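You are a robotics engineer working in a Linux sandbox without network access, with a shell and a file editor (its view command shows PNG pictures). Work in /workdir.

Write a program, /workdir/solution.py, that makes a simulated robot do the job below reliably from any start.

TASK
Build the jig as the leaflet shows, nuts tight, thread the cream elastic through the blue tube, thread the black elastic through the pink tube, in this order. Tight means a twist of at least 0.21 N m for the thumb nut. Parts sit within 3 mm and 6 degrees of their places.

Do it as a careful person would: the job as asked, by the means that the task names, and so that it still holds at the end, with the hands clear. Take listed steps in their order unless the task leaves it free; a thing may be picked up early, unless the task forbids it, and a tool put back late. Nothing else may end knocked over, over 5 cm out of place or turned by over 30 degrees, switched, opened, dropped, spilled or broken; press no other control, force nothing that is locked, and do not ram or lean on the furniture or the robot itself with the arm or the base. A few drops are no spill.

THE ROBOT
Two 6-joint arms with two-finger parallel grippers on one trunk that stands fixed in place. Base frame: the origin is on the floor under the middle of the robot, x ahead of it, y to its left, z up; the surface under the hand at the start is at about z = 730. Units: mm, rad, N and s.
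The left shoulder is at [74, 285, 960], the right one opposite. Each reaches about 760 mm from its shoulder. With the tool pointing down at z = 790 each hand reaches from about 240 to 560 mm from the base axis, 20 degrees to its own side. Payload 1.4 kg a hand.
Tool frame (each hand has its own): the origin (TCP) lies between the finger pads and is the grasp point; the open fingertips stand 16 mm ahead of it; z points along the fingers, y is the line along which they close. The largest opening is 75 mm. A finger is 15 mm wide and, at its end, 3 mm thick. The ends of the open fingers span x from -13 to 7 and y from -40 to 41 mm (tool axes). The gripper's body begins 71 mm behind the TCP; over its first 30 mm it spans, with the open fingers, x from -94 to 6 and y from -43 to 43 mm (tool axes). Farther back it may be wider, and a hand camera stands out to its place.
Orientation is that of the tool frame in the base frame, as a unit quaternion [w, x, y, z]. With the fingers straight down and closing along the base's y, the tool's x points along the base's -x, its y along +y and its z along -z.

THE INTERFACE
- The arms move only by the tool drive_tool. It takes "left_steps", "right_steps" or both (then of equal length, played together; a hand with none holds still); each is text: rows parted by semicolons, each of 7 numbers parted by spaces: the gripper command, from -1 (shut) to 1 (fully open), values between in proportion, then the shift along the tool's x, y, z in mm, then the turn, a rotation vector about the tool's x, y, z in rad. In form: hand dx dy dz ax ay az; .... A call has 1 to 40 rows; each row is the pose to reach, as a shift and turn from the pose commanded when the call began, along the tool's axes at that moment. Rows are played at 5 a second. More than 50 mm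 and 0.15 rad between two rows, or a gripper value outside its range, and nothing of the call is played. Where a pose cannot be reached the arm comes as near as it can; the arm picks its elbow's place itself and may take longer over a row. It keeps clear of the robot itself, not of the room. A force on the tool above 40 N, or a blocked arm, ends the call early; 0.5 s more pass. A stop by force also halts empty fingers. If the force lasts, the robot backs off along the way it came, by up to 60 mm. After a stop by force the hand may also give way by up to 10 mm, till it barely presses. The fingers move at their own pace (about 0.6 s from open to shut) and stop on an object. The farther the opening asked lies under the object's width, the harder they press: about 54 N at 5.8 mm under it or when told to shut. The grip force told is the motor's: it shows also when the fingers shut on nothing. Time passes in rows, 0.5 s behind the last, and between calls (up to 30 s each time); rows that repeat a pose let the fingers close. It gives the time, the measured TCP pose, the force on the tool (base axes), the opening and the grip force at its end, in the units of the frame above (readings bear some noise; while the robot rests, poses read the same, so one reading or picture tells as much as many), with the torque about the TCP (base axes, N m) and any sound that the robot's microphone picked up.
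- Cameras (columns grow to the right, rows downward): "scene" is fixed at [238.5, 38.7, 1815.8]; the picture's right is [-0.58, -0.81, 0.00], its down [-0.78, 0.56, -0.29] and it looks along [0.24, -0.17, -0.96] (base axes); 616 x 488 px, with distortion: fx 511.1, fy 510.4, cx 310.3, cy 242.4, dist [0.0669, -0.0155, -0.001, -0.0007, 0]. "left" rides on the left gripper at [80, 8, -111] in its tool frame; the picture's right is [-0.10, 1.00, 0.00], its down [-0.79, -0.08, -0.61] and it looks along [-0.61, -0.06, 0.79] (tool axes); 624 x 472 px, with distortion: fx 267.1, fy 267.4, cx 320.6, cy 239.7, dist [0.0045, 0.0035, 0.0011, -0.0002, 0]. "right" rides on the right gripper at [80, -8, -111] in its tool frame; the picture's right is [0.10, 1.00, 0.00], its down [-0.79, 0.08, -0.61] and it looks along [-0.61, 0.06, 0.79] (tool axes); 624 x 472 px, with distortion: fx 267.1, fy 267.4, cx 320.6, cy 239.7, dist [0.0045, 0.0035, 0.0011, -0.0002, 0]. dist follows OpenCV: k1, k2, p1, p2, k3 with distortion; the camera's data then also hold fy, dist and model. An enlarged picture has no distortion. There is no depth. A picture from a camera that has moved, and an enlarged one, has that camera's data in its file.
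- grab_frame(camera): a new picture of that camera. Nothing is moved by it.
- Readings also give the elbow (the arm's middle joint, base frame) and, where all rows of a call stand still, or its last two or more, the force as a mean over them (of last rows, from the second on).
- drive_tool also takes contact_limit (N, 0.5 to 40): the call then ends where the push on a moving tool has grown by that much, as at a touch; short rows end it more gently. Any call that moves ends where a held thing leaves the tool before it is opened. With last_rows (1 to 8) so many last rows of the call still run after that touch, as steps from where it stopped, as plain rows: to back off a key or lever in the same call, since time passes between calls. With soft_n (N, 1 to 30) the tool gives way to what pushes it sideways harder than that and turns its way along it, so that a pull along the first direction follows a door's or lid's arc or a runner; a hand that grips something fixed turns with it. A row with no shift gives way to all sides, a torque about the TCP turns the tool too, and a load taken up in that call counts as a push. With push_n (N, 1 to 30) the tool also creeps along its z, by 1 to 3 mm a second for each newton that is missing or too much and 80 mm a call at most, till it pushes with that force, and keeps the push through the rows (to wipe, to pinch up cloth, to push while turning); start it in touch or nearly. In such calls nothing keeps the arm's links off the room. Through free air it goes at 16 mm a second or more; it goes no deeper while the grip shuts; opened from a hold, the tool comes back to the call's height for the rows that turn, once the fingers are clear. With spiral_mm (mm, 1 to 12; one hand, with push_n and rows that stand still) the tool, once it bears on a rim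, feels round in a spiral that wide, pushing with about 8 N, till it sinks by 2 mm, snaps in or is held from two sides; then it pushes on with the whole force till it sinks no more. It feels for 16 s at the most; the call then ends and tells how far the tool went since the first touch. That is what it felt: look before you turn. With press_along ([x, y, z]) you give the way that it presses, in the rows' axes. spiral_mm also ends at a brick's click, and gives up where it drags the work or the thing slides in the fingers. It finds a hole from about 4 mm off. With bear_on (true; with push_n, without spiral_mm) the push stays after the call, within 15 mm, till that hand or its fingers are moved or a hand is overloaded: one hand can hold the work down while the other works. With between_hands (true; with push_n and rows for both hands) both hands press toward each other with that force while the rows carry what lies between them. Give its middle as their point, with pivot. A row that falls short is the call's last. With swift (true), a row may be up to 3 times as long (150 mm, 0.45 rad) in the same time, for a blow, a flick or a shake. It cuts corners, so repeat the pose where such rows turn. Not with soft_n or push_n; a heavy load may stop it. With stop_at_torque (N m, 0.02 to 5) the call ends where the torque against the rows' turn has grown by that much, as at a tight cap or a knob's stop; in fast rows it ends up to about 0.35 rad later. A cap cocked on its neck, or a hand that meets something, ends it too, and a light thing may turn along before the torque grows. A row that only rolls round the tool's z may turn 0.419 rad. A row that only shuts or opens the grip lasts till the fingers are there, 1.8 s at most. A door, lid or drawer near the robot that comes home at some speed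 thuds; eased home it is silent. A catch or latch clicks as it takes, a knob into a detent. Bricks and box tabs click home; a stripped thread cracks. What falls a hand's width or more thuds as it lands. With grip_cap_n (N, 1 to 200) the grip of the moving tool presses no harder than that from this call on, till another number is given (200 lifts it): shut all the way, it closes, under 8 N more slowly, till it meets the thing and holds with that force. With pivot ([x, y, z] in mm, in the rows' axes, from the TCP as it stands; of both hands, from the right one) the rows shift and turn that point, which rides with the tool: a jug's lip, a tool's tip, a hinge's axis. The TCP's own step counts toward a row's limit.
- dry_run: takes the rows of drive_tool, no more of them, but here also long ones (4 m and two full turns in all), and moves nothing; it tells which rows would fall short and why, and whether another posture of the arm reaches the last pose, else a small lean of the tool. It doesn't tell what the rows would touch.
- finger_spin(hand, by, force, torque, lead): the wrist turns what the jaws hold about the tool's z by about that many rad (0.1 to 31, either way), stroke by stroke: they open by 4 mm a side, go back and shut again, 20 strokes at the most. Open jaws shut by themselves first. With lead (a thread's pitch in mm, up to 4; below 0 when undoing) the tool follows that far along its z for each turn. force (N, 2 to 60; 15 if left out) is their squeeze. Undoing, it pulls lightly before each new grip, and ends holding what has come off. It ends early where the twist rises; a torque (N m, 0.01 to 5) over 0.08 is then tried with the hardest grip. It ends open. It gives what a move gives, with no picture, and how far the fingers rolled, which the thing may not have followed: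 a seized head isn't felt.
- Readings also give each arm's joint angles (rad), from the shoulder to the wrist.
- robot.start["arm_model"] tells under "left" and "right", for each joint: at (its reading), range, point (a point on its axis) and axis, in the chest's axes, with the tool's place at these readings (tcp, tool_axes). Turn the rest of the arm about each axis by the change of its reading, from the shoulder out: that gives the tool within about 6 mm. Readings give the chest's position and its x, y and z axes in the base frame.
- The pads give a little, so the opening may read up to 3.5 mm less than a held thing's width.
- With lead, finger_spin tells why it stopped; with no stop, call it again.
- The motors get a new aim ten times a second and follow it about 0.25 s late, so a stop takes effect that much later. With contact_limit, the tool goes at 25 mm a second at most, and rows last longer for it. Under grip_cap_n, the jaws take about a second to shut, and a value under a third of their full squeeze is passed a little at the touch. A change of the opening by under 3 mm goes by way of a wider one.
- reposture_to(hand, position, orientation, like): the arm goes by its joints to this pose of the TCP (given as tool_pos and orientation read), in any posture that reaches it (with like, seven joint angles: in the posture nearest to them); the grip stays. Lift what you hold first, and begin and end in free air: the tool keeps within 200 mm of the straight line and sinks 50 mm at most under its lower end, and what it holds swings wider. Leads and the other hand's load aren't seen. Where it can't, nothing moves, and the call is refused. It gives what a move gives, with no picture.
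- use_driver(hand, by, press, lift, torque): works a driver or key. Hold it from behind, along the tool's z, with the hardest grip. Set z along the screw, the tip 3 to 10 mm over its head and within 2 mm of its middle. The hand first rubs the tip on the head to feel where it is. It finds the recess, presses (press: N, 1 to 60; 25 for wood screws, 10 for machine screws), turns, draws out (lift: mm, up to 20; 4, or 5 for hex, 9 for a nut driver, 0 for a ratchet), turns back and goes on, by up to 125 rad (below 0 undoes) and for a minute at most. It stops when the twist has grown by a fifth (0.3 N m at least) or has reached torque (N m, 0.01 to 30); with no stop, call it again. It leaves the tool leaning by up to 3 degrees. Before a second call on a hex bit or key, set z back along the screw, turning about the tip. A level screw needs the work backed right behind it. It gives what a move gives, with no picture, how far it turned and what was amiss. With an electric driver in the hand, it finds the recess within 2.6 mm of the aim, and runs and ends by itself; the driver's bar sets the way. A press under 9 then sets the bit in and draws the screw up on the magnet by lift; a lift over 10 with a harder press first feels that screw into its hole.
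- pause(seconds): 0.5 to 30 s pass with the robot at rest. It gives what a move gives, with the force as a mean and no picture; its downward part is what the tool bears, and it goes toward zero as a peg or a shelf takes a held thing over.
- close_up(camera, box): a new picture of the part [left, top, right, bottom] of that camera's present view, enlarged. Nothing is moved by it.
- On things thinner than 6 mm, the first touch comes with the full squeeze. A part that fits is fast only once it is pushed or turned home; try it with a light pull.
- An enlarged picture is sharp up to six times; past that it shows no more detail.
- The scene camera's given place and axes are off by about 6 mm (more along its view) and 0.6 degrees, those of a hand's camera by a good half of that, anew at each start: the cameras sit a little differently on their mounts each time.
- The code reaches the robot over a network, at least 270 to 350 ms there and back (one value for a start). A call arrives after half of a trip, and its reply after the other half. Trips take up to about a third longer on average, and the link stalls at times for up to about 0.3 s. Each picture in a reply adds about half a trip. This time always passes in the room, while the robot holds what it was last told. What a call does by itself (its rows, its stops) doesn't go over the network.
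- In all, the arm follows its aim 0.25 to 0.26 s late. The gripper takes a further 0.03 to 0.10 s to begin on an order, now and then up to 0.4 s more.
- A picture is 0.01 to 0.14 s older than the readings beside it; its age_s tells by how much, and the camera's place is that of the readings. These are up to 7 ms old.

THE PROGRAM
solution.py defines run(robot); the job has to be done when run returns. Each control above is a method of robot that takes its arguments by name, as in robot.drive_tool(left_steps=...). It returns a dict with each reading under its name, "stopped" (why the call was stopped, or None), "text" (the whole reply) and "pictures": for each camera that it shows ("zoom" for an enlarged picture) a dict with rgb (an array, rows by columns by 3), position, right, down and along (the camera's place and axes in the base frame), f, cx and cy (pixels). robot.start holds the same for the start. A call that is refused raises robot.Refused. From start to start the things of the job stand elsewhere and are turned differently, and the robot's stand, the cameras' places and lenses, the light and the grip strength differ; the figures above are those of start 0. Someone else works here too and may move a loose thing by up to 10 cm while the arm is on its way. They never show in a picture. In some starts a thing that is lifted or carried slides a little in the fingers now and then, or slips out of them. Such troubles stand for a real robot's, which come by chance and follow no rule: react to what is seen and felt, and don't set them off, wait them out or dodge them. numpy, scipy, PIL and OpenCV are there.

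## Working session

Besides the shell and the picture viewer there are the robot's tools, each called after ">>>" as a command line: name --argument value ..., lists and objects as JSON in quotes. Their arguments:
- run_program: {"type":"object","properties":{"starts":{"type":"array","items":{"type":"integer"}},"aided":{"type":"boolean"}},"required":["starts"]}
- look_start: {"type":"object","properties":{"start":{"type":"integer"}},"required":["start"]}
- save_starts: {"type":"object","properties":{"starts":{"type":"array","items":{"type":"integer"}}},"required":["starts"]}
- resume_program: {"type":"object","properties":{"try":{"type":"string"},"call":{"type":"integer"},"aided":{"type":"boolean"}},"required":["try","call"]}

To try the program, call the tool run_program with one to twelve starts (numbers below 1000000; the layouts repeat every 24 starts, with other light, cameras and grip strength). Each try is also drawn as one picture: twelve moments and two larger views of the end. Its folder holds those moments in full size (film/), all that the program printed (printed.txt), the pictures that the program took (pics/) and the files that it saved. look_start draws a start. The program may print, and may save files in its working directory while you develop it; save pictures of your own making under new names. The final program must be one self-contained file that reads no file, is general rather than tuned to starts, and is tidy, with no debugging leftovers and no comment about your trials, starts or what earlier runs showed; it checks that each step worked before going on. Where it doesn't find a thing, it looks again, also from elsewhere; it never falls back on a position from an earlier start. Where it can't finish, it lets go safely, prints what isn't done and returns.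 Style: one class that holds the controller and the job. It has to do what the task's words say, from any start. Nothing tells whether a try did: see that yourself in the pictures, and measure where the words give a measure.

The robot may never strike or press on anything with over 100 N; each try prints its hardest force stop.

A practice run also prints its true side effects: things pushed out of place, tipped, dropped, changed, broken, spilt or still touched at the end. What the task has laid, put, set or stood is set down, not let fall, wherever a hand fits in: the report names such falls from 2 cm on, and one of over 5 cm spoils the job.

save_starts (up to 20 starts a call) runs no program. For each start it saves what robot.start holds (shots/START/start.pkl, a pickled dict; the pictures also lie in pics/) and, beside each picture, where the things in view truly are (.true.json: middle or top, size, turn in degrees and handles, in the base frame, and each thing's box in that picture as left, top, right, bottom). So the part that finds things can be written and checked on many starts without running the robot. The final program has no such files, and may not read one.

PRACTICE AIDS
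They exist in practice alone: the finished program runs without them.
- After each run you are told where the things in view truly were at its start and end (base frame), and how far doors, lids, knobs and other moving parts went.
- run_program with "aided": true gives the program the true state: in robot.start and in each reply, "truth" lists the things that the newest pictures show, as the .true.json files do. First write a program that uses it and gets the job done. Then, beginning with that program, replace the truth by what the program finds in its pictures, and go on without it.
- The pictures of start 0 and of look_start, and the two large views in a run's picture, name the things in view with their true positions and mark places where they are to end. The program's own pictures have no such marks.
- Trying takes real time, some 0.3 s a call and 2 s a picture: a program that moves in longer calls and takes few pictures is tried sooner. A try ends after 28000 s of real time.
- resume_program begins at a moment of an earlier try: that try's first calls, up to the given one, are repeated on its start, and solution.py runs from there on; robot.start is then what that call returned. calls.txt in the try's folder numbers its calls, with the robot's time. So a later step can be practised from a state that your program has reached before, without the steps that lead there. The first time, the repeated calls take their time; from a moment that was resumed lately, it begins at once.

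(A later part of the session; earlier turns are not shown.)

>>> run_program --starts '[15,39,63,87,65,69,70,67,41,45,46,57]' --aided true

```text
start 15: the program ran to its end; ended at 1374 s after 578 calls; force stops 0; side effects: none; picture: runs/037_start15/film.png
truly, at the start (base frame, mm): jig base middle [493.0, 392.0, 782.0], turned -24.0 degrees; bunched blue tube middle [521.0, 223.0, 754.0], turned -97.0 degrees; guide pipe middle [679.0, 132.0, 774.0], turned -159.0 degrees; clamp bar middle [771.0, 339.0, 736.0], turned -151.0 degrees; bunched pink tube middle [435.0, 153.0, 754.0], turned -162.0 degrees; guide pipe middle [513.0, -20.0, 774.0], turned 16.0 degrees; clamp bar middle [590.0, 137.0, 736.0], turned -52.0 degrees; thumb nut middle [352.0, 325.0, 738.0], turned -25.0 degrees; thumb nut middle [658.0, -15.0, 738.0], turned -92.0 degrees; cream elastic middle [100.0, 535.0, 732.0]; blue tube top [521.0, 223.0, 754.0], turned -97.0 degrees; black elastic middle [176.0, 556.0, 732.0]; pink tube top [435.0, 153.0, 754.0], turned -162.0 degrees; kettle switch middle [308.0, -503.0, 898.0], turned to 0.0 degrees (shut 0.0, open 14.0); kettle middle [394.0, -554.0, 974.0], turned -135.0 degrees; kettle base middle [416.0, -532.0, 871.0], turned -135.0 degrees
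truly, at the end (base frame, mm): jig base middle [418.0, 283.0, 782.0], turned -64.0 degrees; bunched blue tube middle [378.0, 262.0, 788.0], turned 26.0 degrees; guide pipe middle [459.0, 302.0, 787.0], turned -154.0 degrees; clamp bar middle [402.0, 314.0, 805.0], turned -64.0 degrees; bunched pink tube middle [459.0, 301.0, 788.0], turned -154.0 degrees; guide pipe middle [378.0, 262.0, 787.0], turned -154.0 degrees; clamp bar middle [433.0, 251.0, 805.0], turned -64.0 degrees; thumb nut middle [433.0, 252.0, 819.0], turned -162.0 degrees; thumb nut middle [403.0, 314.0, 819.0], turned -91.0 degrees; cream elastic middle [100.0, 535.0, 732.0]; blue tube top [378.0, 262.0, 788.0], turned 26.0 degrees; black elastic middle [176.0, 556.0, 732.0]; pink tube top [459.0, 301.0, 788.0], turned -154.0 degrees; bodkin middle [186.0, 428.0, 743.0], turned -42.0 degrees; bodkin middle [255.0, 510.0, 732.0], turned -13.0 degrees; kettle middle [394.0, -554.0, 974.0], turned -135.0 degrees
truly, parts that move: kettle switch turns from 0 (shut) to 14 (open) degrees: 0 at the start, 0 to 0 on the way, 0 at the end

start 39: the program ran to its end; ended at 1454 s after 578 calls; force stops 0; side effects: none; picture: runs/037_start39/film.png
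truly, at the start (base frame, mm): jig base middle [493.0, 392.0, 782.0], turned -24.0 degrees; bunched blue tube middle [521.0, 223.0, 754.0], turned -97.0 degrees; guide pipe middle [679.0, 132.0, 774.0], turned -159.0 degrees; clamp bar middle [771.0, 339.0, 736.0], turned -151.0 degrees; bunched pink tube middle [435.0, 153.0, 754.0], turned -162.0 degrees; guide pipe middle [513.0, -20.0, 774.0], turned 16.0 degrees; clamp bar middle [590.0, 137.0, 736.0], turned -52.0 degrees; thumb nut middle [352.0, 325.0, 738.0], turned -25.0 degrees; thumb nut middle [658.0, -15.0, 738.0], turned -92.0 degrees; blue tube top [521.0, 223.0, 754.0], turned -97.0 degrees; black elastic middle [176.0, 556.0, 732.0]; pink tube top [435.0, 153.0, 754.0], turned -162.0 degrees; kettle switch middle [308.0, -503.0, 898.0], turned to 0.0 degrees (shut 0.0, open 14.0); kettle middle [394.0, -554.0, 974.0], turned -135.0 degrees; kettle base middle [416.0, -532.0, 871.0], turned -135.0 degrees; bodkin middle [186.0, 428.0, 743.0], turned -42.0 degrees
truly, at the end (base frame, mm): jig base middle [421.0, 273.0, 782.0], turned -65.0 degrees; bunched blue tube middle [380.0, 253.0, 788.0], turned 25.0 degrees; guide pipe middle [462.0, 291.0, 787.0], turned -155.0 degrees; clamp bar middle [405.0, 304.0, 805.0], turned -65.0 degrees; bunched pink tube middle [462.0, 291.0, 788.0], turned 25.0 degrees; guide pipe middle [380.0, 253.0, 787.0], turned -155.0 degrees; clamp bar middle [436.0, 242.0, 805.0], turned -64.0 degrees; thumb nut middle [435.0, 242.0, 819.0], turned -127.0 degrees; thumb nut middle [406.0, 305.0, 819.0], turned -89.0 degrees; blue tube top [380.0, 253.0, 788.0], turned 25.0 degrees; black elastic middle [176.0, 556.0, 732.0]; pink tube top [462.0, 291.0, 788.0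], turned 25.0 degrees; bodkin middle [186.0, 428.0, 743.0], turned -42.0 degrees; bodkin middle [255.0, 510.0, 732.0], turned -13.0 degrees; kettle middle [394.0, -554.0, 974.0], turned -135.0 degrees; kettle base middle [416.0, -532.0, 871.0], turned -135.0 degrees
truly, parts that move: kettle switch turns from 0 (shut) to 14 (open) degrees: 0 at the start, 0 to 0 on the way, 0 at the end

start 63: the program ran to its end; ended at 1230 s after 508 calls; force stops 0; side effects: none; picture: runs/037_start63/film.png
truly, at the start (base frame, mm): jig base middle [493.0, 392.0, 782.0], turned -24.0 degrees; bunched blue tube middle [521.0, 223.0, 754.0], turned -97.0 degrees; guide pipe middle [679.0, 132.0, 774.0], turned -159.0 degrees; clamp bar middle [771.0, 339.0, 736.0], turned -151.0 degrees; bunched pink tube middle [435.0, 153.0, 754.0], turned -162.0 degrees; guide pipe middle [513.0, -20.0, 774.0], turned 16.0 degrees; clamp bar middle [590.0, 137.0, 736.0], turned -52.0 degrees; thumb nut middle [352.0, 325.0, 738.0], turned -25.0 degrees; thumb nut middle [658.0, -15.0, 738.0], turned -92.0 degrees; cream elastic middle [100.0, 535.0, 732.0]; blue tube top [521.0, 223.0, 754.0], turned -97.0 degrees; black elastic middle [176.0, 556.0, 732.0]; pink tube top [435.0, 153.0, 754.0], turned -162.0 degrees; kettle switch middle [308.0, -503.0, 898.0], turned to 0.0 degrees (shut 0.0, open 14.0); kettle middle [394.0, -554.0, 974.0], turned -135.0 degrees; kettle base middle [416.0, -532.0, 871.0], turned -135.0 degrees
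truly, at the end (base frame, mm): jig base middle [419.0, 277.0, 782.0], turned -65.0 degrees; bunched blue tube middle [379.0, 256.0, 788.0], turned 25.0 degrees; guide pipe middle [460.0, 295.0, 787.0], turned -155.0 degrees; clamp bar middle [403.0, 308.0, 805.0], turned -64.0 degrees; bunched pink tube middle [460.0, 295.0, 787.0], turned 25.0 degrees; guide pipe middle [378.0, 256.0, 787.0], turned -155.0 degrees; clamp bar middle [433.0, 246.0, 805.0], turned -65.0 degrees; thumb nut middle [433.0, 246.0, 819.0], turned -124.0 degrees; thumb nut middle [404.0, 308.0, 819.0], turned -93.0 degrees; cream elastic middle [100.0, 535.0, 732.0]; blue tube top [379.0, 256.0, 788.0], turned 25.0 degrees; black elastic middle [176.0, 556.0, 732.0]; pink tube top [460.0, 295.0, 787.0], turned 25.0 degrees; bodkin middle [186.0, 428.0, 743.0], turned -42.0 degrees; bodkin middle [255.0, 510.0, 732.0], turned -13.0 degrees; kettle middle [394.0, -554.0, 974.0], turned -135.0 degrees
truly, parts that move: kettle switch turns from 0 (shut) to 14 (open) degrees: 0 at the start, 0 to 0 on the way, 0 at the end

start 87: the program ran to its end; ended at 1270 s after 550 calls; force stops 0; side effects: none; picture: runs/037_start87/film.png
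truly, at the start (base frame, mm): jig base middle [493.0, 392.0, 782.0], turned -24.0 degrees; bunched blue tube middle [521.0, 223.0, 754.0], turned -97.0 degrees; guide pipe middle [679.0, 132.0, 774.0], turned -159.0 degrees; clamp bar middle [771.0, 339.0, 736.0], turned -151.0 degrees; bunched pink tube middle [435.0, 153.0, 754.0], turned -162.0 degrees; guide pipe middle [513.0, -20.0, 774.0], turned 16.0 degrees; clamp bar middle [590.0, 137.0, 736.0], turned -52.0 degrees; thumb nut middle [352.0, 325.0, 738.0], turned -25.0 degrees; thumb nut middle [658.0, -15.0, 738.0], turned -92.0 degrees; cream elastic middle [100.0, 535.0, 732.0]; blue tube top [521.0, 223.0, 754.0], turned -97.0 degrees; black elastic middle [176.0, 556.0, 732.0]; pink tube top [435.0, 153.0, 754.0], turned -162.0 degrees; kettle switch middle [308.0, -503.0, 898.0], turned to 0.0 degrees (shut 0.0, open 14.0); kettle middle [394.0, -554.0, 974.0], turned -135.0 degrees; kettle base middle [416.0, -532.0, 871.0], turned -135.0 degrees
truly, at the end (base frame, mm): jig base middle [419.0, 281.0, 782.0], turned -65.0 degrees; bunched blue tube middle [379.0, 260.0, 788.0], turned 25.0 degrees; guide pipe middle [459.0, 300.0, 787.0], turned -155.0 degrees; clamp bar middle [404.0, 311.0, 805.0], turned -64.0 degrees; bunched pink tube middle [460.0, 298.0, 788.0], turned -155.0 degrees; guide pipe middle [378.0, 261.0, 787.0], turned -155.0 degrees; clamp bar middle [434.0, 249.0, 805.0], turned -65.0 degrees; thumb nut middle [433.0, 249.0, 819.0], turned 173.0 degrees; thumb nut middle [404.0, 312.0, 819.0], turned -115.0 degrees; cream elastic middle [100.0, 535.0, 732.0]; blue tube top [379.0, 260.0, 788.0], turned 25.0 degrees; black elastic middle [176.0, 556.0, 732.0]; pink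 tube top [460.0, 298.0, 788.0], turned -155.0 degrees; bodkin middle [186.0, 428.0, 743.0], turned -42.0 degrees; bodkin middle [255.0, 510.0, 732.0], turned -13.0 degrees; kettle middle [394.0, -554.0, 974.0], turned -135.0 degrees
truly, parts that move: kettle switch turns from 0 (shut) to 14 (open) degrees: 0 at the start, 0 to 0 on the way, 0 at the end

start 65: the program ran to its end; ended at 1282 s after 546 calls; force stops 0; side effects: none; picture: runs/037_start65/film.png
truly, at the start (base frame, mm): jig base middle [554.0, -179.0, 782.0], turned 72.0 degrees; bunched blue tube middle [311.0, -397.0, 754.0], turned -144.0 degrees; guide pipe middle [498.0, -468.0, 774.0], turned 85.0 degrees; clamp bar middle [534.0, -392.0, 736.0], turned -103.0 degrees; bunched pink tube middle [403.0, -195.0, 754.0], turned 129.0 degrees; guide pipe middle [481.0, -545.0, 774.0], turned -130.0 degrees; clamp bar middle [494.0, -623.0, 736.0], turned -59.0 degrees; thumb nut middle [429.0, -400.0, 738.0], turned -43.0 degrees; thumb nut middle [546.0, -307.0, 738.0], turned -86.0 degrees; cream elastic middle [405.0, 292.0, 727.0]; blue tube top [311.0, -397.0, 754.0], turned -144.0 degrees; black elastic middle [628.0, 241.0, 732.0]; pink tube top [403.0, -195.0, 754.0], turned 129.0 degrees; bodkin middle [427.0, 157.0, 740.0], turned -73.0 degrees; bodkin middle [582.0, 110.0, 732.0], turned -100.0 degrees
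truly, at the end (base frame, mm): jig base middle [429.0, -139.0, 782.0], turned 94.0 degrees; bunched blue tube middle [475.0, -135.0, 788.0], turned -176.0 degrees; guide pipe middle [474.0, -135.0, 787.0], turned 4.0 degrees; clamp bar middle [432.0, -174.0, 805.0], turned -86.0 degrees; bunched pink tube middle [384.0, -140.0, 788.0], turned -176.0 degrees; guide pipe middle [384.0, -141.0, 787.0], turned -176.0 degrees; clamp bar middle [426.0, -105.0, 805.0], turned 94.0 degrees; thumb nut middle [427.0, -105.0, 819.0], turned 113.0 degrees; thumb nut middle [432.0, -173.0, 819.0], turned 59.0 degrees; cream elastic middle [477.0, -135.0, 762.0]; blue tube top [475.0, -135.0, 788.0], turned -176.0 degrees; black elastic middle [388.0, -138.0, 763.0]; pink tube top [384.0, -140.0, 788.0], turned -176.0 degrees; bodkin middle [397.0, -305.0, 732.0], turned -88.0 degrees; bodkin middle [489.0, -305.0, 732.0], turned -85.0 degrees

start 69: the program ran to its end; ended at 1394 s after 600 calls; force stops 0; side effects: none; picture: runs/037_start69/film.png
truly, at the start (base frame, mm): jig base middle [627.0, -135.0, 782.0], turned 177.0 degrees; bunched blue tube middle [568.0, -351.0, 754.0], turned 75.0 degrees; guide pipe middle [630.0, -539.0, 774.0], turned -178.0 degrees; clamp bar middle [566.0, -450.0, 736.0], turned -85.0 degrees; bunched pink tube middle [373.0, -194.0, 754.0], turned -23.0 degrees; guide pipe middle [637.0, -324.0, 774.0], turned 20.0 degrees; clamp bar middle [448.0, -497.0, 736.0], turned 153.0 degrees; thumb nut middle [508.0, -255.0, 738.0], turned -162.0 degrees; thumb nut middle [550.0, -594.0, 738.0], turned -71.0 degrees; cream elastic middle [437.0, 146.0, 733.0]; blue tube top [568.0, -351.0, 754.0], turned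 75.0 degrees; black elastic middle [455.0, 197.0, 732.0]; pink tube top [373.0, -194.0, 754.0], turned -23.0 degrees; bodkin middle [429.0, 9.0, 744.0], turned -84.0 degrees; bodkin middle [503.0, 71.0, 743.0], turned -62.0 degrees
truly, at the end (base frame, mm): jig base middle [414.0, -172.0, 782.0], turned 97.0 degrees; bunched blue tube middle [458.0, -165.0, 788.0], turned 7.0 degrees; guide pipe middle [369.0, -176.0, 787.0], turned -173.0 degrees; clamp bar middle [419.0, -207.0, 805.0], turned -83.0 degrees; bunched pink tube middle [369.0, -176.0, 788.0], turned -173.0 degrees; guide pipe middle [459.0, -165.0, 787.0], turned 7.0 degrees; clamp bar middle [411.0, -138.0, 805.0], turned -82.0 degrees; thumb nut middle [410.0, -138.0, 819.0], turned 35.0 degrees; thumb nut middle [418.0, -206.0, 819.0], turned 174.0 degrees; cream elastic middle [460.0, -164.0, 763.0]; blue tube top [458.0, -165.0, 788.0], turned 7.0 degrees; black elastic middle [374.0, -172.0, 764.0]; pink tube top [369.0, -176.0, 788.0], turned -173.0 degrees; bodkin middle [395.0, -347.0, 742.0], turned -83.0 degrees; bodkin middle [483.0, -338.0, 740.0], turned -83.0 degrees

start 70: the program ran to its end; ended at 1330 s after 589 calls; force stops 0; side effects: none; picture: runs/037_start70/film.png
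truly, at the start (base frame, mm): jig base middle [534.0, -188.0, 782.0], turned -143.0 degrees; bunched blue tube middle [766.0, -324.0, 754.0], turned -170.0 degrees; guide pipe middle [496.0, -514.0, 774.0], turned -53.0 degrees; clamp bar middle [305.0, -184.0, 736.0], turned 56.0 degrees; bunched pink tube middle [314.0, -348.0, 754.0], turned -76.0 degrees; guide pipe middle [425.0, -469.0, 774.0], turned -81.0 degrees; clamp bar middle [398.0, -232.0, 736.0], turned -8.0 degrees; thumb nut middle [562.0, -443.0, 738.0], turned -108.0 degrees; thumb nut middle [370.0, -526.0, 738.0], turned -154.0 degrees; cream elastic middle [437.0, 235.0, 730.0]; blue tube top [766.0, -324.0, 754.0], turned -170.0 degrees; black elastic middle [612.0, 169.0, 732.0]; pink tube top [314.0, -348.0, 754.0], turned -76.0 degrees; bodkin middle [389.0, 105.0, 740.0], turned -105.0 degrees; bodkin middle [534.0, 55.0, 732.0], turned -115.0 degrees
truly, at the end (base frame, mm): jig base middle [461.0, -145.0, 782.0], turned 98.0 degrees; bunched blue tube middle [505.0, -139.0, 788.0], turned -172.0 degrees; guide pipe middle [416.0, -150.0, 787.0], turned 8.0 degrees; clamp bar middle [456.0, -111.0, 805.0], turned 98.0 degrees; bunched pink tube middle [416.0, -150.0, 788.0], turned 8.0 degrees; guide pipe middle [505.0, -137.0, 787.0], turned -172.0 degrees; clamp bar middle [465.0, -179.0, 805.0], turned 98.0 degrees; thumb nut middle [466.0, -179.0, 819.0], turned 25.0 degrees; thumb nut middle [456.0, -111.0, 819.0], turned -9.0 degrees; cream elastic middle [508.0, -132.0, 763.0]; blue tube top [505.0, -139.0, 788.0], turned -172.0 degrees; black elastic middle [422.0, -142.0, 764.0]; pink tube top [416.0, -150.0, 788.0], turned 8.0 degrees; bodkin middle [446.0, -317.0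, 744.0], turned -82.0 degrees; bodkin middle [535.0, -305.0, 741.0], turned -82.0 degrees

start 67: the program ran to its end; ended at 1230 s after 542 calls; force stops 0; side effects: none; picture: runs/037_start67/film.png
truly, at the start (base frame, mm): jig base middle [497.0, -210.0, 782.0], turned -172.0 degrees; bunched blue tube middle [501.0, -361.0, 754.0], turned 149.0 degrees; guide pipe middle [623.0, -325.0, 774.0], turned 110.0 degrees; clamp bar middle [444.0, -502.0, 736.0], turned -67.0 degrees; bunched pink tube middle [287.0, -446.0, 754.0], turned 122.0 degrees; guide pipe middle [337.0, -336.0, 774.0], turned 109.0 degrees; clamp bar middle [713.0, -462.0, 736.0], turned 83.0 degrees; thumb nut middle [427.0, -420.0, 738.0], turned -115.0 degrees; thumb nut middle [499.0, -624.0, 738.0], turned 28.0 degrees; cream elastic middle [392.0, 204.0, 732.0]; blue tube top [501.0, -361.0, 754.0], turned 149.0 degrees; black elastic middle [531.0, 120.0, 732.0]; pink tube top [287.0, -446.0, 754.0], turned 122.0 degrees; bodkin middle [356.0, 70.0, 732.0], turned -95.0 degrees; bodkin middle [523.0, -18.0, 732.0], turned -84.0 degrees
truly, at the end (base frame, mm): jig base middle [399.0, -200.0, 782.0], turned 113.0 degrees; bunched blue tube middle [439.0, -181.0, 788.0], turned -157.0 degrees; guide pipe middle [357.0, -217.0, 787.0], turned 24.0 degrees; clamp bar middle [384.0, -169.0, 805.0], turned -66.0 degrees; bunched pink tube middle [357.0, -216.0, 788.0], turned -157.0 degrees; guide pipe middle [439.0, -180.0, 787.0], turned -157.0 degrees; clamp bar middle [412.0, -231.0, 805.0], turned 114.0 degrees; thumb nut middle [385.0, -168.0, 819.0], turned 61.0 degrees; thumb nut middle [412.0, -232.0, 819.0], turned -87.0 degrees; cream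 elastic middle [442.0, -179.0, 763.0]; blue tube top [439.0, -181.0, 788.0], turned -157.0 degrees; black elastic middle [359.0, -213.0, 764.0]; pink tube top [357.0, -216.0, 788.0], turned -157.0 degrees; bodkin middle [427.0, -376.0, 741.0], turned -67.0 degrees; bodkin middle [509.0, -336.0, 732.0], turned -66.0 degrees

start 41: the program ran to its end; ended at 1243 s after 526 calls; force stops 0; side effects: none; picture: runs/037_start41/film.png
truly, at the start (base frame, mm): jig base middle [554.0, -179.0, 782.0], turned 72.0 degrees; bunched blue tube middle [311.0, -397.0, 754.0], turned -144.0 degrees; guide pipe middle [498.0, -468.0, 774.0], turned 85.0 degrees; clamp bar middle [534.0, -392.0, 736.0], turned -103.0 degrees; bunched pink tube middle [403.0, -195.0, 754.0], turned 129.0 degrees; guide pipe middle [481.0, -545.0, 774.0], turned -130.0 degrees; clamp bar middle [494.0, -623.0, 736.0], turned -59.0 degrees; thumb nut middle [429.0, -400.0, 738.0], turned -43.0 degrees; thumb nut middle [546.0, -307.0, 738.0], turned -86.0 degrees; cream elastic middle [406.0, 293.0, 726.0]; blue tube top [311.0, -397.0, 754.0], turned -144.0 degrees; black elastic middle [628.0, 241.0, 732.0]; pink tube top [403.0, -195.0, 754.0], turned 129.0 degrees; bodkin middle [427.0, 158.0, 740.0], turned -73.0 degrees; bodkin middle [582.0, 110.0, 732.0], turned -100.0 degrees
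truly, at the end (base frame, mm): jig base middle [430.0, -140.0, 782.0], turned 94.0 degrees; bunched blue tube middle [475.0, -137.0, 787.0], turned -176.0 degrees; guide pipe middle [475.0, -139.0, 787.0], turned 4.0 degrees; clamp bar middle [427.0, -107.0, 805.0], turned -86.0 degrees; bunched pink tube middle [385.0, -142.0, 788.0], turned -176.0 degrees; guide pipe middle [385.0, -142.0, 787.0], turned -176.0 degrees; clamp bar middle [431.0, -175.0, 805.0], turned -86.0 degrees; thumb nut middle [428.0, -106.0, 819.0], turned 113.0 degrees; thumb nut middle [432.0, -175.0, 819.0], turned 44.0 degrees; cream elastic middle [478.0, -134.0, 764.0]; blue tube top [475.0, -137.0, 787.0], turned -176.0 degrees; black elastic middle [390.0, -138.0, 763.0]; pink tube top [385.0, -142.0, 788.0], turned -176.0 degrees; bodkin middle [401.0, -313.0, 741.0], turned -87.0 degrees; bodkin middle [490.0, -311.0, 743.0], turned -87.0 degrees

start 45: the program ran to its end; ended at 1298 s after 562 calls; force stops 0; side effects: none; picture: runs/037_start45/film.png
truly, at the start (base frame, mm): jig base middle [627.0, -135.0, 782.0], turned 177.0 degrees; bunched blue tube middle [568.0, -351.0, 754.0], turned 75.0 degrees; guide pipe middle [630.0, -539.0, 774.0], turned -178.0 degrees; clamp bar middle [566.0, -450.0, 736.0], turned -85.0 degrees; bunched pink tube middle [373.0, -194.0, 754.0], turned -23.0 degrees; guide pipe middle [637.0, -324.0, 774.0], turned 20.0 degrees; clamp bar middle [448.0, -497.0, 736.0], turned 153.0 degrees; thumb nut middle [508.0, -255.0, 738.0], turned -162.0 degrees; thumb nut middle [550.0, -594.0, 738.0], turned -71.0 degrees; cream elastic middle [437.0, 146.0, 733.0]; blue tube top [568.0, -351.0, 754.0], turned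 75.0 degrees; black elastic middle [455.0, 197.0, 732.0]; pink tube top [373.0, -194.0, 754.0], turned -23.0 degrees; bodkin middle [429.0, 9.0, 744.0], turned -84.0 degrees; bodkin middle [503.0, 71.0, 743.0], turned -62.0 degrees
truly, at the end (base frame, mm): jig base middle [422.0, -170.0, 782.0], turned 99.0 degrees; bunched blue tube middle [467.0, -162.0, 787.0], turned 9.0 degrees; guide pipe middle [378.0, -176.0, 787.0], turned -171.0 degrees; clamp bar middle [428.0, -205.0, 805.0], turned -81.0 degrees; bunched pink tube middle [378.0, -176.0, 788.0], turned -171.0 degrees; guide pipe middle [467.0, -162.0, 787.0], turned 9.0 degrees; clamp bar middle [418.0, -136.0, 805.0], turned -81.0 degrees; thumb nut middle [417.0, -136.0, 819.0], turned 40.0 degrees; thumb nut middle [428.0, -204.0, 819.0], turned -168.0 degrees; cream elastic middle [468.0, -158.0, 763.0]; blue tube top [467.0, -162.0, 787.0], turned 9.0 degrees; black elastic middle [382.0, -172.0, 764.0]; pink tube top [378.0, -176.0, 788.0], turned -171.0 degrees; bodkin middle [406.0, -348.0, 742.0], turned -81.0 degrees; bodkin middle [497.0, -333.0, 744.0], turned -80.0 degrees

start 46: the program ran to its end; ended at 1322 s after 576 calls; force stops 0; side effects: none; picture: runs/037_start46/film.png
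truly, at the start (base frame, mm): jig base middle [534.0, -188.0, 782.0], turned -143.0 degrees; bunched blue tube middle [766.0, -323.0, 754.0], turned -170.0 degrees; guide pipe middle [496.0, -514.0, 774.0], turned -53.0 degrees; clamp bar middle [305.0, -184.0, 736.0], turned 56.0 degrees; bunched pink tube middle [315.0, -348.0, 754.0], turned -76.0 degrees; guide pipe middle [425.0, -469.0, 774.0], turned -81.0 degrees; clamp bar middle [399.0, -232.0, 736.0], turned -7.0 degrees; thumb nut middle [563.0, -443.0, 738.0], turned -108.0 degrees; thumb nut middle [371.0, -526.0, 738.0], turned -154.0 degrees; cream elastic middle [437.0, 235.0, 730.0]; blue tube top [766.0, -323.0, 754.0], turned -170.0 degrees; black elastic middle [612.0, 170.0, 732.0]; pink tube top [315.0, -348.0, 754.0], turned -76.0 degrees; bodkin middle [389.0, 105.0, 740.0], turned -105.0 degrees; bodkin middle [534.0, 55.0, 732.0], turned -115.0 degrees
truly, at the end (base frame, mm): jig base middle [460.0, -156.0, 782.0], turned 98.0 degrees; bunched blue tube middle [505.0, -151.0, 788.0], turned 8.0 degrees; guide pipe middle [415.0, -162.0, 787.0], turned 8.0 degrees; clamp bar middle [455.0, -123.0, 805.0], turned -81.0 degrees; bunched pink tube middle [415.0, -161.0, 787.0], turned -172.0 degrees; guide pipe middle [504.0, -149.0, 787.0], turned -172.0 degrees; clamp bar middle [465.0, -191.0, 805.0], turned 99.0 degrees; thumb nut middle [465.0, -190.0, 819.0], turned 27.0 degrees; thumb nut middle [455.0, -122.0, 819.0], turned 11.0 degrees; cream elastic middle [507.0, -140.0, 763.0]; blue tube top [505.0, -151.0, 788.0], turned 8.0 degrees; black elastic middle [421.0, -156.0, 764.0]; pink tube top [415.0, -161.0, 787.0], turned -172.0 degrees; bodkin middle [445.0, -330.0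, 742.0], turned -82.0 degrees; bodkin middle [532.0, -316.0, 744.0], turned -81.0 degrees

start 57: the program ran to its end; ended at 1487 s after 624 calls; force stops 0; side effects: none; picture: runs/037_start57/film.png
truly, at the start (base frame, mm): jig base middle [541.0, -177.0, 782.0], turned 92.0 degrees; bunched blue tube middle [586.0, -386.0, 754.0], turned 31.0 degrees; guide pipe middle [621.0, -288.0, 774.0], turned 103.0 degrees; clamp bar middle [389.0, -423.0, 736.0], turned -167.0 degrees; bunched pink tube middle [365.0, -208.0, 754.0], turned -152.0 degrees; guide pipe middle [436.0, -277.0, 774.0], turned -64.0 degrees; clamp bar middle [619.0, -501.0, 736.0], turned 108.0 degrees; thumb nut middle [534.0, -304.0, 738.0], turned -19.0 degrees; thumb nut middle [390.0, -144.0, 738.0], turned 98.0 degrees; cream elastic middle [432.0, 257.0, 732.0]; blue tube top [586.0, -386.0, 754.0], turned 31.0 degrees; black elastic middle [533.0, 224.0, 732.0]; pink tube top [365.0, -208.0, 754.0], turned -152.0 degrees; bodkin middle [434.0, 119.0, 743.0], turned -80.0 degrees; bodkin middle [565.0, 88.0, 732.0], turned -68.0 degrees
truly, at the end (base frame, mm): jig base middle [421.0, -135.0, 782.0], turned 98.0 degrees; bunched blue tube middle [466.0, -129.0, 788.0], turned -172.0 degrees; guide pipe middle [377.0, -140.0, 787.0], turned 8.0 degrees; clamp bar middle [417.0, -101.0, 805.0], turned -81.0 degrees; bunched pink tube middle [377.0, -140.0, 787.0], turned -172.0 degrees; guide pipe middle [466.0, -128.0, 787.0], turned -172.0 degrees; clamp bar middle [426.0, -169.0, 805.0], turned 98.0 degrees; thumb nut middle [426.0, -170.0, 819.0], turned 115.0 degrees; thumb nut middle [417.0, -101.0, 819.0], turned 14.0 degrees; cream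 elastic middle [469.0, -126.0, 764.0]; blue tube top [466.0, -129.0, 788.0], turned -172.0 degrees; black elastic middle [381.0, -136.0, 764.0]; pink tube top [377.0, -140.0, 787.0], turned -172.0 degrees; bodkin middle [402.0, -312.0, 741.0], turned -82.0 degrees; bodkin middle [492.0, -302.0, 741.0], turned -82.0 degrees
```

```bash
cd /workdir; for s in 15 39 63 87; do echo == $s; grep -n "^[a-zA-Z]" runs/037_start$s/log.txt | cut -c1-160 | head -20; done; awk '/ thread -45/{f=1} f' runs/037_start63/log.txt | cut -c1-210 | head -90
```

```text
== 15
615:no clamp bar could be taken up
722:the left arm was stopped on its way
1078:the thumb nut couldn't be taken up
1140:the thumb nut couldn't be taken up
1423:no clear way for the left arm
1439:no clear way for the left arm
1455:no clear way for the left arm
1471:no clear way for the left arm
1487:no clear way for the left arm
1503:no clear way for the left arm
1510:Not done: thread the cream elastic, thread the black elastic.
== 39
630:no clamp bar could be taken up
728:no clamp bar could be taken up
809:the left arm was stopped on its way
1417:no clear way for the left arm
1433:no clear way for the left arm
1449:no clear way for the left arm
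1465:no clear way for the left arm
1481:no clear way for the left arm
1497:no clear way for the left arm
1504:Not done: thread the cream elastic, thread the black elastic.
== 63
619:the left arm was stopped on its way
1211:no clear way for the left arm
1227:no clear way for the left arm
1243:no clear way for the left arm
1259:no clear way for the left arm
1275:no clear way for the left arm
1291:no clear way for the left arm
1298:Not done: thread the cream elastic, thread the black elastic.
== 87
633:no clamp bar could be taken up
701:the left arm was stopped on its way
819:the thumb nut slipped out of the fingers
1337:no clear way for the left arm
1353:no clear way for the left arm
1369:no clear way for the left arm
1385:no clear way for the left arm
1401:no clear way for the left arm
1417:no clear way for the left arm
1424:Not done: thread the cream elastic, thread the black elastic.
1176.7 #483   thread -45.00
1176.7 #483    park left
1181.3 #484     travel left [148.5 544.5 990.0|z 0.00 0.00 -1.00] off [-3.7 -0.8  5.1] 2.2deg F [0.5 1.8 1.3] w 54.30 -> None cpu 0.1
1181.3 #484    calibrate right
1185.0 #485     travel right [414.5 175.6 917.9|z 0.15 0.59 -0.79] off [-0.3  1.2 -0.1] 0.5deg F [-0.5 -0.5  0.7] w 0.00 -> None cpu 0.1
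1185.0 #486     look right v118 zoom 2.2 cpu 0.0
1185.0 #486     base_in v118 1.00 -> [-0.  -0.2 -0.1 -0.1  0.   0. ] fit(0.77 n185 c0.40 [420.0 276.1 725.1|z 0.03 0.01 1.00]) cpu 0.6
1188.8 #487     travel right [323.5 223.7 904.7|z 0.65 0.30 -0.70] off [-1.7 -1.9 -8.9] 1.5deg F [ 1.6  3.4 -0.2] w 0.00 -> None cpu 0.1
1188.8 #488     look right v119 zoom 2.0 cpu 0.0
1188.8 #488     base_in v119 1.00 -> [ 1.6  1.4  1.7 -0.2  0.1 -0.1] fit(0.72 n170 c0.41 [435.7 275.4 733.2|z 0.00 0.01 1.00]) cpu 0.5
1194.9 #489     travel right [323.7 219.1 904.3|z 0.51 0.42 -0.75] off [ 4.3 -2.5  7. ] 1.2deg F [-1.3 -3.4 -0.6] w 0.00 -> None cpu 0.1
1194.9 #490     look right v120 zoom 2.1 cpu 0.1
1194.9 #490     base_in v120 1.00 -> [-1.  -0.2  1.1  0.1 -0.   0.2] fit(0.76 n243 c0.53 [425.0 281.4 731.5|z -0.00 -0.00 1.00]) cpu 0.7
1199.4 #491     travel right [329.6 152.9 875.0|z 0.51 0.70 -0.50] off [ 0.7 -1.8 -2.6] 0.7deg F [ 0.1  1.7 -0.8] w 0.00 -> None cpu 0.1
1199.4 #492     look right v121 zoom 2.3 cpu 0.0
1199.4 #492     base_in v121 0.40 -> [ 0.5  1.2 -0.6  0.1  0.1 -0.4] fit(0.71 n245 c0.56 [430.1 280.7 728.4|z 0.00 -0.00 1.00]) cpu 0.3
1203.2 #493     travel right [443.7 110.2 879.9|z -0.11 0.86 -0.51] off [ 5.1 -5.4  4.2] 1.1deg F [-3.1 -2.6  0.3] w 0.00 -> None cpu 0.0
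1203.2 #494     look right v122 zoom 2.7 cpu 0.0
1203.2 #494     base_in v122 0.40 -> [-2.5 -2.4 -1.3 -0.1  0.4  0.5] fit(0.75 n253 c0.56 [422.2 278.2 727.6|z 0.01 -0.00 1.00]) cpu 0.3
1208.3 #495     travel right [316.5 62.7 1004.2|z 0.29 0.63 -0.72] off [-0.7  1.7  0.1] 0.6deg F [0.8 1.5 0.4] w 0.00 -> None cpu 0.1
1208.3 #496     look right v123 zoom 3.1 cpu 0.1
1208.3 #496     base_in v123 0.40 -> [-1.1 -0.1 -1.8  0.2  0.1  0.1] fit(0.86 n249 c0.54 [425.1 277.7 725.3|z -0.00 -0.00 1.00]) cpu 0.4
1213.7 #497     travel right [316.4 -62.3 941.9|z 0.30 0.82 -0.49] off [-1.2 -0.7  0.3] 0.2deg F [2.2 0.9 1. ] w 0.00 -> None cpu 0.1
1213.7 #498     look right v124 zoom 4.2 cpu 0.0
1213.7 #498     base_in v124 0.40 -> [-0.2  2.3 -0.4  0.4  0.  -0.2] fit(0.76 n258 c0.58 [429.1 278.7 728.2|z -0.01 -0.00 1.00]) cpu 0.3
1216.3 #499     travel right [318.3 3.1 886.8|z 0.35 0.85 -0.41] off [-5.  -0.2 -6.1] 1.2deg F [ 1.2 -1.5  1.2] w 0.00 -> None cpu 0.0
1216.3 #500     look right v125 zoom 3.8 cpu 0.0
1216.3 #500     base_in v125 0.40 -> [-2.8  1.1 -0.1  0.4  0.2 -0.1] fit(0.64 n244 c0.57 [426.6 282.5 728.7|z 0.00 -0.00 1.00]) cpu 0.7
1216.3 #500    feed red -45.00
1216.3 #500     park right
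1221.3 #501      travel right [306.5 -217.3 990.0|z 0.00 0.00 -1.00] off [ 7.7  1.6 -1.5] 1.6deg F [-1.5 -0.6 -1.2] w 0.00 -> None cpu 0.1
1221.3 #501     take_bodkin red -0.62
1221.3 #501      spot_bodkin left red bodkins
1221.3 #501       scan left bodkins 0 0
1221.3 #501        !! travel no clear way for the left arm
1221.3 #501       !! scan no clear way for the left arm
1221.3 #501      !! spot_bodkin no clear way for the left arm
1221.3 #501     !! take_bodkin no clear way for the left arm
1221.3 #501    !! feed no clear way for the left arm
1221.3 #501   !! thread no clear way for the left arm
no clear way for the left arm
1221.3 #501   free_hand right
1221.3 #501   free_hand left
1221.3 #501   thread -45.00
1221.3 #501    feed red -45.00
1221.3 #501     park right
1222.6 #502      travel right [306.5 -217.3 990.0|z 0.00 0.00 -1.00] off [-2.5 -0.8  2.5] 0.6deg F [1.8 0.4 0.5] w 0.00 -> None cpu 0.0
1222.6 #502     take_bodkin red -0.62
1222.6 #502      spot_bodkin left red bodkins
1222.6 #502       scan left bodkins 0 0
1222.6 #502        !! travel no clear way for the left arm
1222.6 #502       !! scan no clear way for the left arm
1222.6 #502      !! spot_bodkin no clear way for the left arm
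1222.6 #502     !! take_bodkin no clear way for the left arm
1222.6 #502    !! feed no clear way for the left arm
1222.6 #502   !! thread no clear way for the left arm
no clear way for the left arm
1222.6 #502   free_hand right
1222.6 #502   free_hand left
1222.6 #502   thread -45.00
1222.6 #502    feed red -45.00
1222.6 #502     park right
1223.7 #503      travel right [306.5 -217.3 990.0|z 0.00 0.00 -1.00] off [-1.2  0.7 -1.3] 0.5deg F [-1.1 -1.  -0.5] w 0.00 -> None cpu 0.0
1223.7 #503     take_bodkin red -0.62
1223.7 #503      spot_bodkin left red bodkins
1223.7 #503       scan left bodkins 0 0
1223.7 #503        !! travel no clear way for the left arm
1223.7 #503       !! scan no clear way for the left arm
1223.7 #503      !! spot_bodkin no clear way for the left arm
1223.7 #503     !! take_bodkin no clear way for the left arm
1223.7 #503    !! feed no clear way for the left arm
1223.7 #503   !! thread no clear way for the left arm
no clear way for the left arm
1223.7 #503   free_hand right
1223.7 #503   free_hand left
1223.7 #503   thread -45.00
1223.7 #503    feed red -45.00
1223.7 #503     park right
1224.9 #504      travel right [306.5 -217.3 990.0|z 0.00 0.00 -1.00] off [ 1.2 -0.2 -0.6] 0.2deg F [ 0.1  0.4 -0.4] w 0.00 -> None cpu 0.0
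1224.9 #504     take_bodkin red -0.62
1224.9 #504      spot_bodkin left red bodkins
1224.9 #504       scan left bodkins 0 0
1224.9 #504        !! travel no clear way for the left arm
1224.9 #504       !! scan no clear way for the left arm
1224.9 #504      !! spot_bodkin no clear way for the left arm
1224.9 #504     !! take_bodkin no clear way for the left arm
1224.9 #504    !! feed no clear way for the left arm
1224.9 #504   !! thread no clear way for the left arm
no clear way for the left arm
1224.9 #504   free_hand right
```

```bash
cd /workdir; for s in 65 69 70 67 41 45 46 57; do echo == $s; grep -n "^[a-zA-Z]\|BUG" runs/037_start$s/log.txt | cut -c1-160 | head; done
```

```text
== 65
1293:The jig is built and threaded.
== 69
253:the pink tube didn't go into its trough
1401:The jig is built and threaded.
== 70
1376:The jig is built and threaded.
== 67
1306:The jig is built and threaded.
== 41
1279:The jig is built and threaded.
== 45
1333:The jig is built and threaded.
== 46
1356:The jig is built and threaded.
== 57
1439:The jig is built and threaded.
```

```bash
cd /workdir; grep -n "take bar" runs/037_start*{15,39,63,87}/log.txt | head -20; sed -n 520,640p runs/037_start63/log.txt | grep -v "^ *[0-9.]* #[0-9]*  *\(settle\|fingers\) " | cut -c1-230; grep -n "def body_distance" -A22 dev/*.py | cut -d- -f3-
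```

```text
runs/037_start15/log.txt:428: 358.2 #176    take bar
runs/037_start15/log.txt:521: 412.3 #209    take bar
runs/037_start15/log.txt:619: 510.3 #244    take bar
runs/037_start15/log.txt:726: 613.8 #286    take bar
runs/037_start39/log.txt:449: 397.3 #180    take bar
runs/037_start39/log.txt:536: 454.4 #211    take bar
runs/037_start39/log.txt:634: 554.8 #246    take bar
runs/037_start39/log.txt:732: 655.2 #281    take bar
runs/037_start39/log.txt:813: 734.5 #313    take bar
runs/037_start63/log.txt:423: 370.5 #168    take bar
runs/037_start63/log.txt:516: 426.1 #200    take bar
runs/037_start63/log.txt:623: 529.6 #242    take bar
runs/037_start87/log.txt:416: 349.4 #172    take bar
runs/037_start87/log.txt:539: 412.9 #214    take bar
runs/037_start87/log.txt:637: 510.4 #249    take bar
runs/037_start87/log.txt:705: 571.9 #276    take bar
 426.1 #200      pick left bar@774,340 False
 426.1 #200      pick -> False
 426.1 #200      rake left bar@774,340
 430.7 #201       travel left [764.6 339.4 790.6|z 0.84 0.05 -0.54] off [-1.5  7.8  0.7] 0.8deg F [-5.2 -0.4  0.1] w 0.00 -> None cpu 0.1
 435.7 #203       line left [690.7 335.3 800.6|z 0.84 0.05 -0.54] off [4.5 0.5 3.8] 1.7deg F [-0.1  0.8 -0.1] w 0.00 -> True
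 435.7 #203      rake -> True
 435.7 #203      search left bar@714,337
 435.7 #203       viewpoint left [714.2 336.6 740. ] 300
 439.6 #204        travel left [643.1 315.4 908.1|z 0.42 0.02 -0.91] off [-0.4 -1.7 -1.9] 0.2deg F [-3.3  0.3 -0.5] w 0.00 -> None cpu 0.1
 439.6 #205       look left v53 zoom 1.0 cpu 0.0
 439.6 #205     pick left bar@781,339 True
 439.6 #205     pick -> False
 439.6 #205     shift bar@781,339
 439.6 #205      pick left bar@781,339 False
 439.6 #205      pick -> False
 439.6 #205      rake left bar@781,339
 444.3 #206       travel left [757.8 363.6 790.6|z 0.84 0.05 -0.54] off [-1.9  2.2  4.1] 0.5deg F [ 0.5 -0.3  0.4] w 0.00 -> None cpu 0.1
 449.4 #208       line left [683.9 359.6 800.6|z 0.84 0.05 -0.54] off [ 4.7 -2.3  1.1] 1.3deg F [-0.4 -0.3 -0.8] w 0.00 -> True
 449.4 #208      rake -> True
 449.4 #208      search left bar@721,336
 449.4 #208       viewpoint left [721.  336.2 740. ] 300
 453.6 #209        travel left [646.7 337.0 908.1|z 0.41 -0.11 -0.91] off [-1.9 -0.5 -5.6] 0.8deg F [-4.4 -0.6 -0.8] w 0.00 -> None cpu 0.1
 453.6 #210       look left v54 zoom 1.0 cpu 0.0
 453.6 #210     pick left bar@781,338 True
 453.6 #210     pick -> False
 453.6 #210     shift bar@781,338
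 453.6 #210      pick left bar@781,338 False
 453.6 #210      pick -> False
 453.6 #210      rake left bar@781,338
 458.9 #211       travel left [757.4 362.0 790.7|z 0.84 0.04 -0.54] off [-0.5  1.6  5. ] 0.3deg F [-0.6 -0.8  0.6] w 0.00 -> None cpu 0.1
 463.9 #213       line left [683.5 358.1 800.7|z 0.84 0.04 -0.54] off [4.1 1.5 3.1] 1.7deg F [ 0.  -0.3 -0.2] w 0.00 -> True
 463.9 #213      rake -> True
 463.9 #213      search left bar@721,335
 463.9 #213       viewpoint left [720.7 334.7 740. ] 300
 467.9 #214        travel left [646.4 335.7 908.1|z 0.41 -0.11 -0.91] off [ 0.9 -1.4  0.3] 0.4deg F [-5.7  0.3  0. ] w 0.00 -> None cpu 0.1
 467.9 #215       look left v55 zoom 1.0 cpu 0.1
 467.9 #215     pick left bar@779,338 True
 467.9 #215     pick -> False
 467.9 #215     shift bar@779,338
 467.9 #215      pick left bar@779,338 False
 467.9 #215      pick -> False
 467.9 #215      rake left bar@779,338
 473.0 #216       travel left [756.1 362.2 790.7|z 0.84 0.04 -0.54] off [-0.1  0.7  4.2] 0.5deg F [-0.5 -0.1  1. ] w 0.00 -> None cpu 0.1
 478.0 #218       line left [682.2 358.2 800.7|z 0.84 0.04 -0.54] off [ 4.3 -0.7  3.1] 1.7deg F [-0.1  0.1 -0.1] w 0.00 -> True
 478.0 #218      rake -> True
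 478.0 #218      search left bar@719,335
 478.0 #218       viewpoint left [719.5 334.9 740. ] 300
 482.1 #219        travel left [645.2 335.9 908.1|z 0.41 -0.11 -0.91] off [ 0.8 -0.7  0.3] 0.1deg F [-4.6 -0.3 -0.6] w 0.00 -> None cpu 0.1
 482.1 #220       look left v56 zoom 1.0 cpu 0.0
 482.1 #220     pick left bar@777,339 True
 482.1 #220     pick -> False
 482.1 #220     shift bar@777,339
 482.1 #220      pick left bar@777,339 False
 482.1 #220      pick -> False
 482.1 #220      rake left bar@777,339
 487.0 #221       travel left [753.9 362.4 790.7|z 0.84 0.04 -0.54] off [-0.3  0.8  5. ] 0.4deg F [0.7 0.1 0.3] w 0.00 -> None cpu 0.1
 492.1 #223       line left [680.0 358.5 800.7|z 0.84 0.04 -0.54] off [4.4 0.8 4.7] 1.7deg F [-0.1 -0.9 -0.3] w 0.00 -> True
 492.1 #223      rake -> True
 492.1 #223      search left bar@718,335
 492.1 #223       viewpoint left [717.5 335.3 740. ] 300
 496.0 #224        travel left [643.3 336.2 908.1|z 0.41 -0.11 -0.91] off [ 0.5 -0.4 -1.9] 0.3deg F [-3.7  0.6 -0.7] w 0.00 -> None cpu 0.1
 496.0 #225       look left v57 zoom 1.0 cpu 0.0
 496.0 #225     pick left bar@777,339 True
 496.0 #225     pick -> False
 496.0 #225     shift bar@777,339
 496.0 #225      pick left bar@777,339 False
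 496.0 #225      pick -> False
 496.0 #225      rake left bar@777,339
 501.0 #226       travel left [767.3 338.2 790.7|z 0.84 0.05 -0.54] off [-0.1  0.3  3.6] 0.1deg F [-3.4 -0.4  1.6] w 0.00 -> None cpu 0.1
 506.1 #228       line left [693.4 334.2 800.7|z 0.84 0.05 -0.54] off [ 3.5  0.3 -3.8] 0.6deg F [ 0.   0.3 -0.3] w 0.00 -> True
 506.1 #228      rake -> True
 506.1 #228      search left bar@717,335
 506.1 #228       viewpoint left [716.9 335.5 740. ] 300
 510.2 #229        travel left [648.0 326.1 910.1|z 0.39 0.15 -0.91] off [ -2.   -0.7 -11. ] 1.7deg F [-2.1 -0.3 -1. ] w 0.00 -> None cpu 0.1
 510.2 #230       look left v58 zoom 1.0 cpu 0.0
 510.2 #230       viewpoint left [716.9 335.5 740. ] 380
 512.8 #231        travel left [614.7 238.1 959.6|z 0.40 0.38 -0.83] off [-0.8 -7.4  2.7] 0.8deg F [ 3.5 -1.3  1.3] w 0.00 -> None cpu 0.0
 512.8 #232       look left v59 zoom 1.0 cpu 0.0
 512.8 #232       recount
 512.8 #232        overview
 512.8 #232         scan left kit -0.13 0
 518.6 #233          travel left [372.5 50.3 995.0|z 0.24 -0.19 -0.95] off [1.9 0.6 0.5] 0.5deg F [ 2.5 -1.3  1.3] w 0.00 -> None cpu 0.1
 518.6 #234          look left v60 zoom 1.0 cpu 0.0
 520.7 #235          travel left [414.0 113.7 995.0|z 0.27 -0.14 -0.95] off [ 0.7  3.2 -0.4] 0.5deg F [ 0.9 -1.9  1.4] w 0.00 -> None cpu 0.0
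 520.7 #236          look left v61 zoom 1.0 cpu 0.1
 523.4 #237          travel left [415.9 270.6 995.0|z 0.19 -0.02 -0.98] off [0.3 2.3 2.5] 0.8deg F [3.1 0.5 1.5] w 0.00 -> None cpu 0.0
 523.4 #238          look left v62 zoom 1.0 cpu 0.0
 525.6 #239             TEXT drive_tool left hand out of reach, approached as far as the arm can: row 4 (row 4: joint 4 at its end (1 is at the shoulder); short by 10.0 mm and 0.035 rad)
 527.0 #240           line left [299.7 199.8 992.6|z -0.08 0.03 -1.00] off [-6.2  3.   7.2] 0.6deg F [ 1.6 -1.4  1.5] w 0.00 -> True
 528.2 #241             TEXT drive_tool left hand out of reach, approached as far as the arm can: row 2 (row 2: joint 4 at its end (1 is at the shoulder); short by 4.0 mm and 0.017 rad)
 529.6 #242           line left [282.3 207.1 1001.5|z -0.08 0.03 -1.00] off [ 0.3 -0.1 -0.3] 0.2deg F [-2.   1.1 -0.8] w 0.00 -> True
 529.6 #242          !! travel the left arm was stopped on its way
 529.6 #242         !! scan the left arm was stopped on its way
 529.6 #242        !! overview the left arm was stopped on its way
 529.6 #242       !! recount the left arm was stopped on its way
 529.6 #242      !! search the left arm was stopped on its way
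 529.6 #242     !! shift the left arm was stopped on its way
 529.6 #242    !! take the left arm was stopped on its way
 529.6 #242   !! fit_bar the left arm was stopped on its way
the left arm was stopped on its way
 529.6 #242   free_hand right
 529.6 #242   free_hand left
 529.6 #242   fit_bar -34.50
 529.6 #242    take bar
 529.6 #242     pick left bar@717,335 True
 529.6 #242     pick -> False
 529.6 #242     shift bar@717,335
 529.6 #242      pick left bar@717,335 False
 529.6 #242       viewpoint left [716.9 335.5 736. ] 210 2.49 0.85
 533.7 #243        travel left [678.9 320.7 829.3|z 0.52 -0.19 -0.83] off [1.6 0.8 0.8] 0.5deg F [-3.8  0.5 -0.2] w 58.40 -> None cpu 0.1
 533.7 #243       sight left bar@717,335
 533.7 #244        look left v63 zoom 2.3 cpu 0.1
 533.7 #244       sight -> True
 537.4 #245       travel left [696.5 335.4 787.8|z 0.79 -0.23 -0.57] off [-0.8 -2.5 -7.7] 1.0deg F [ 4.1  0.2 -1.3] w 75.00 -> None cpu 0.1
 537.4 #245       sight left bar@704,333 True
 537.4 #246        look left v64 zoom 2.0 cpu 0.1
 537.4 #246       sight -> True
 537.4 #246       close_on left bar@704,335 [696.5 337.0 748.3|z 0.79 -0.23 -0.57]
 542.0 #248        line left [696.5 337.0 803.3|z 0.79 -0.23 -0.57] off [ 5.5 -0.6  4.5] 0.8deg F [ 0.6 -0.3 -0.7] w 75.00 -> True
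 542.0 #248       close_on -> False
 542.0 #248       viewpoint left [704.3 334.7 738. ] 210 2.85 0.85
dev/kin.py:134:def body_distance(hand, T, points):
    """How far the hand at T, given by its outer points, stays from the arms' platform, its shoulder and upper arm."""
    q, S = inverse(hand, T), shoulder(hand)
    if q is None:
        return np.inf
    x, y, z = points.T
    platform = np.max([x - 174, np.abs(y) - 435, z - 856, 790 - z], 0)
    column = np.maximum(np.hypot(x - S[0], y - S[1]) - 55, z - 980)
    local, upper = (points - S) @ rz(SIDE[hand] * q[0]) - [20, 0, 0], np.array([np.sin(q[1]), 0, np.cos(q[1])])
    arm = np.linalg.norm(local - np.clip(local @ upper, 0, UPPER)[:, None] * upper, axis=1) - 42
    return min(platform.min(), column.min(), arm.min(), np.linalg.norm(apply(T, -WRIST_TO_TCP) - S) - 138)
```

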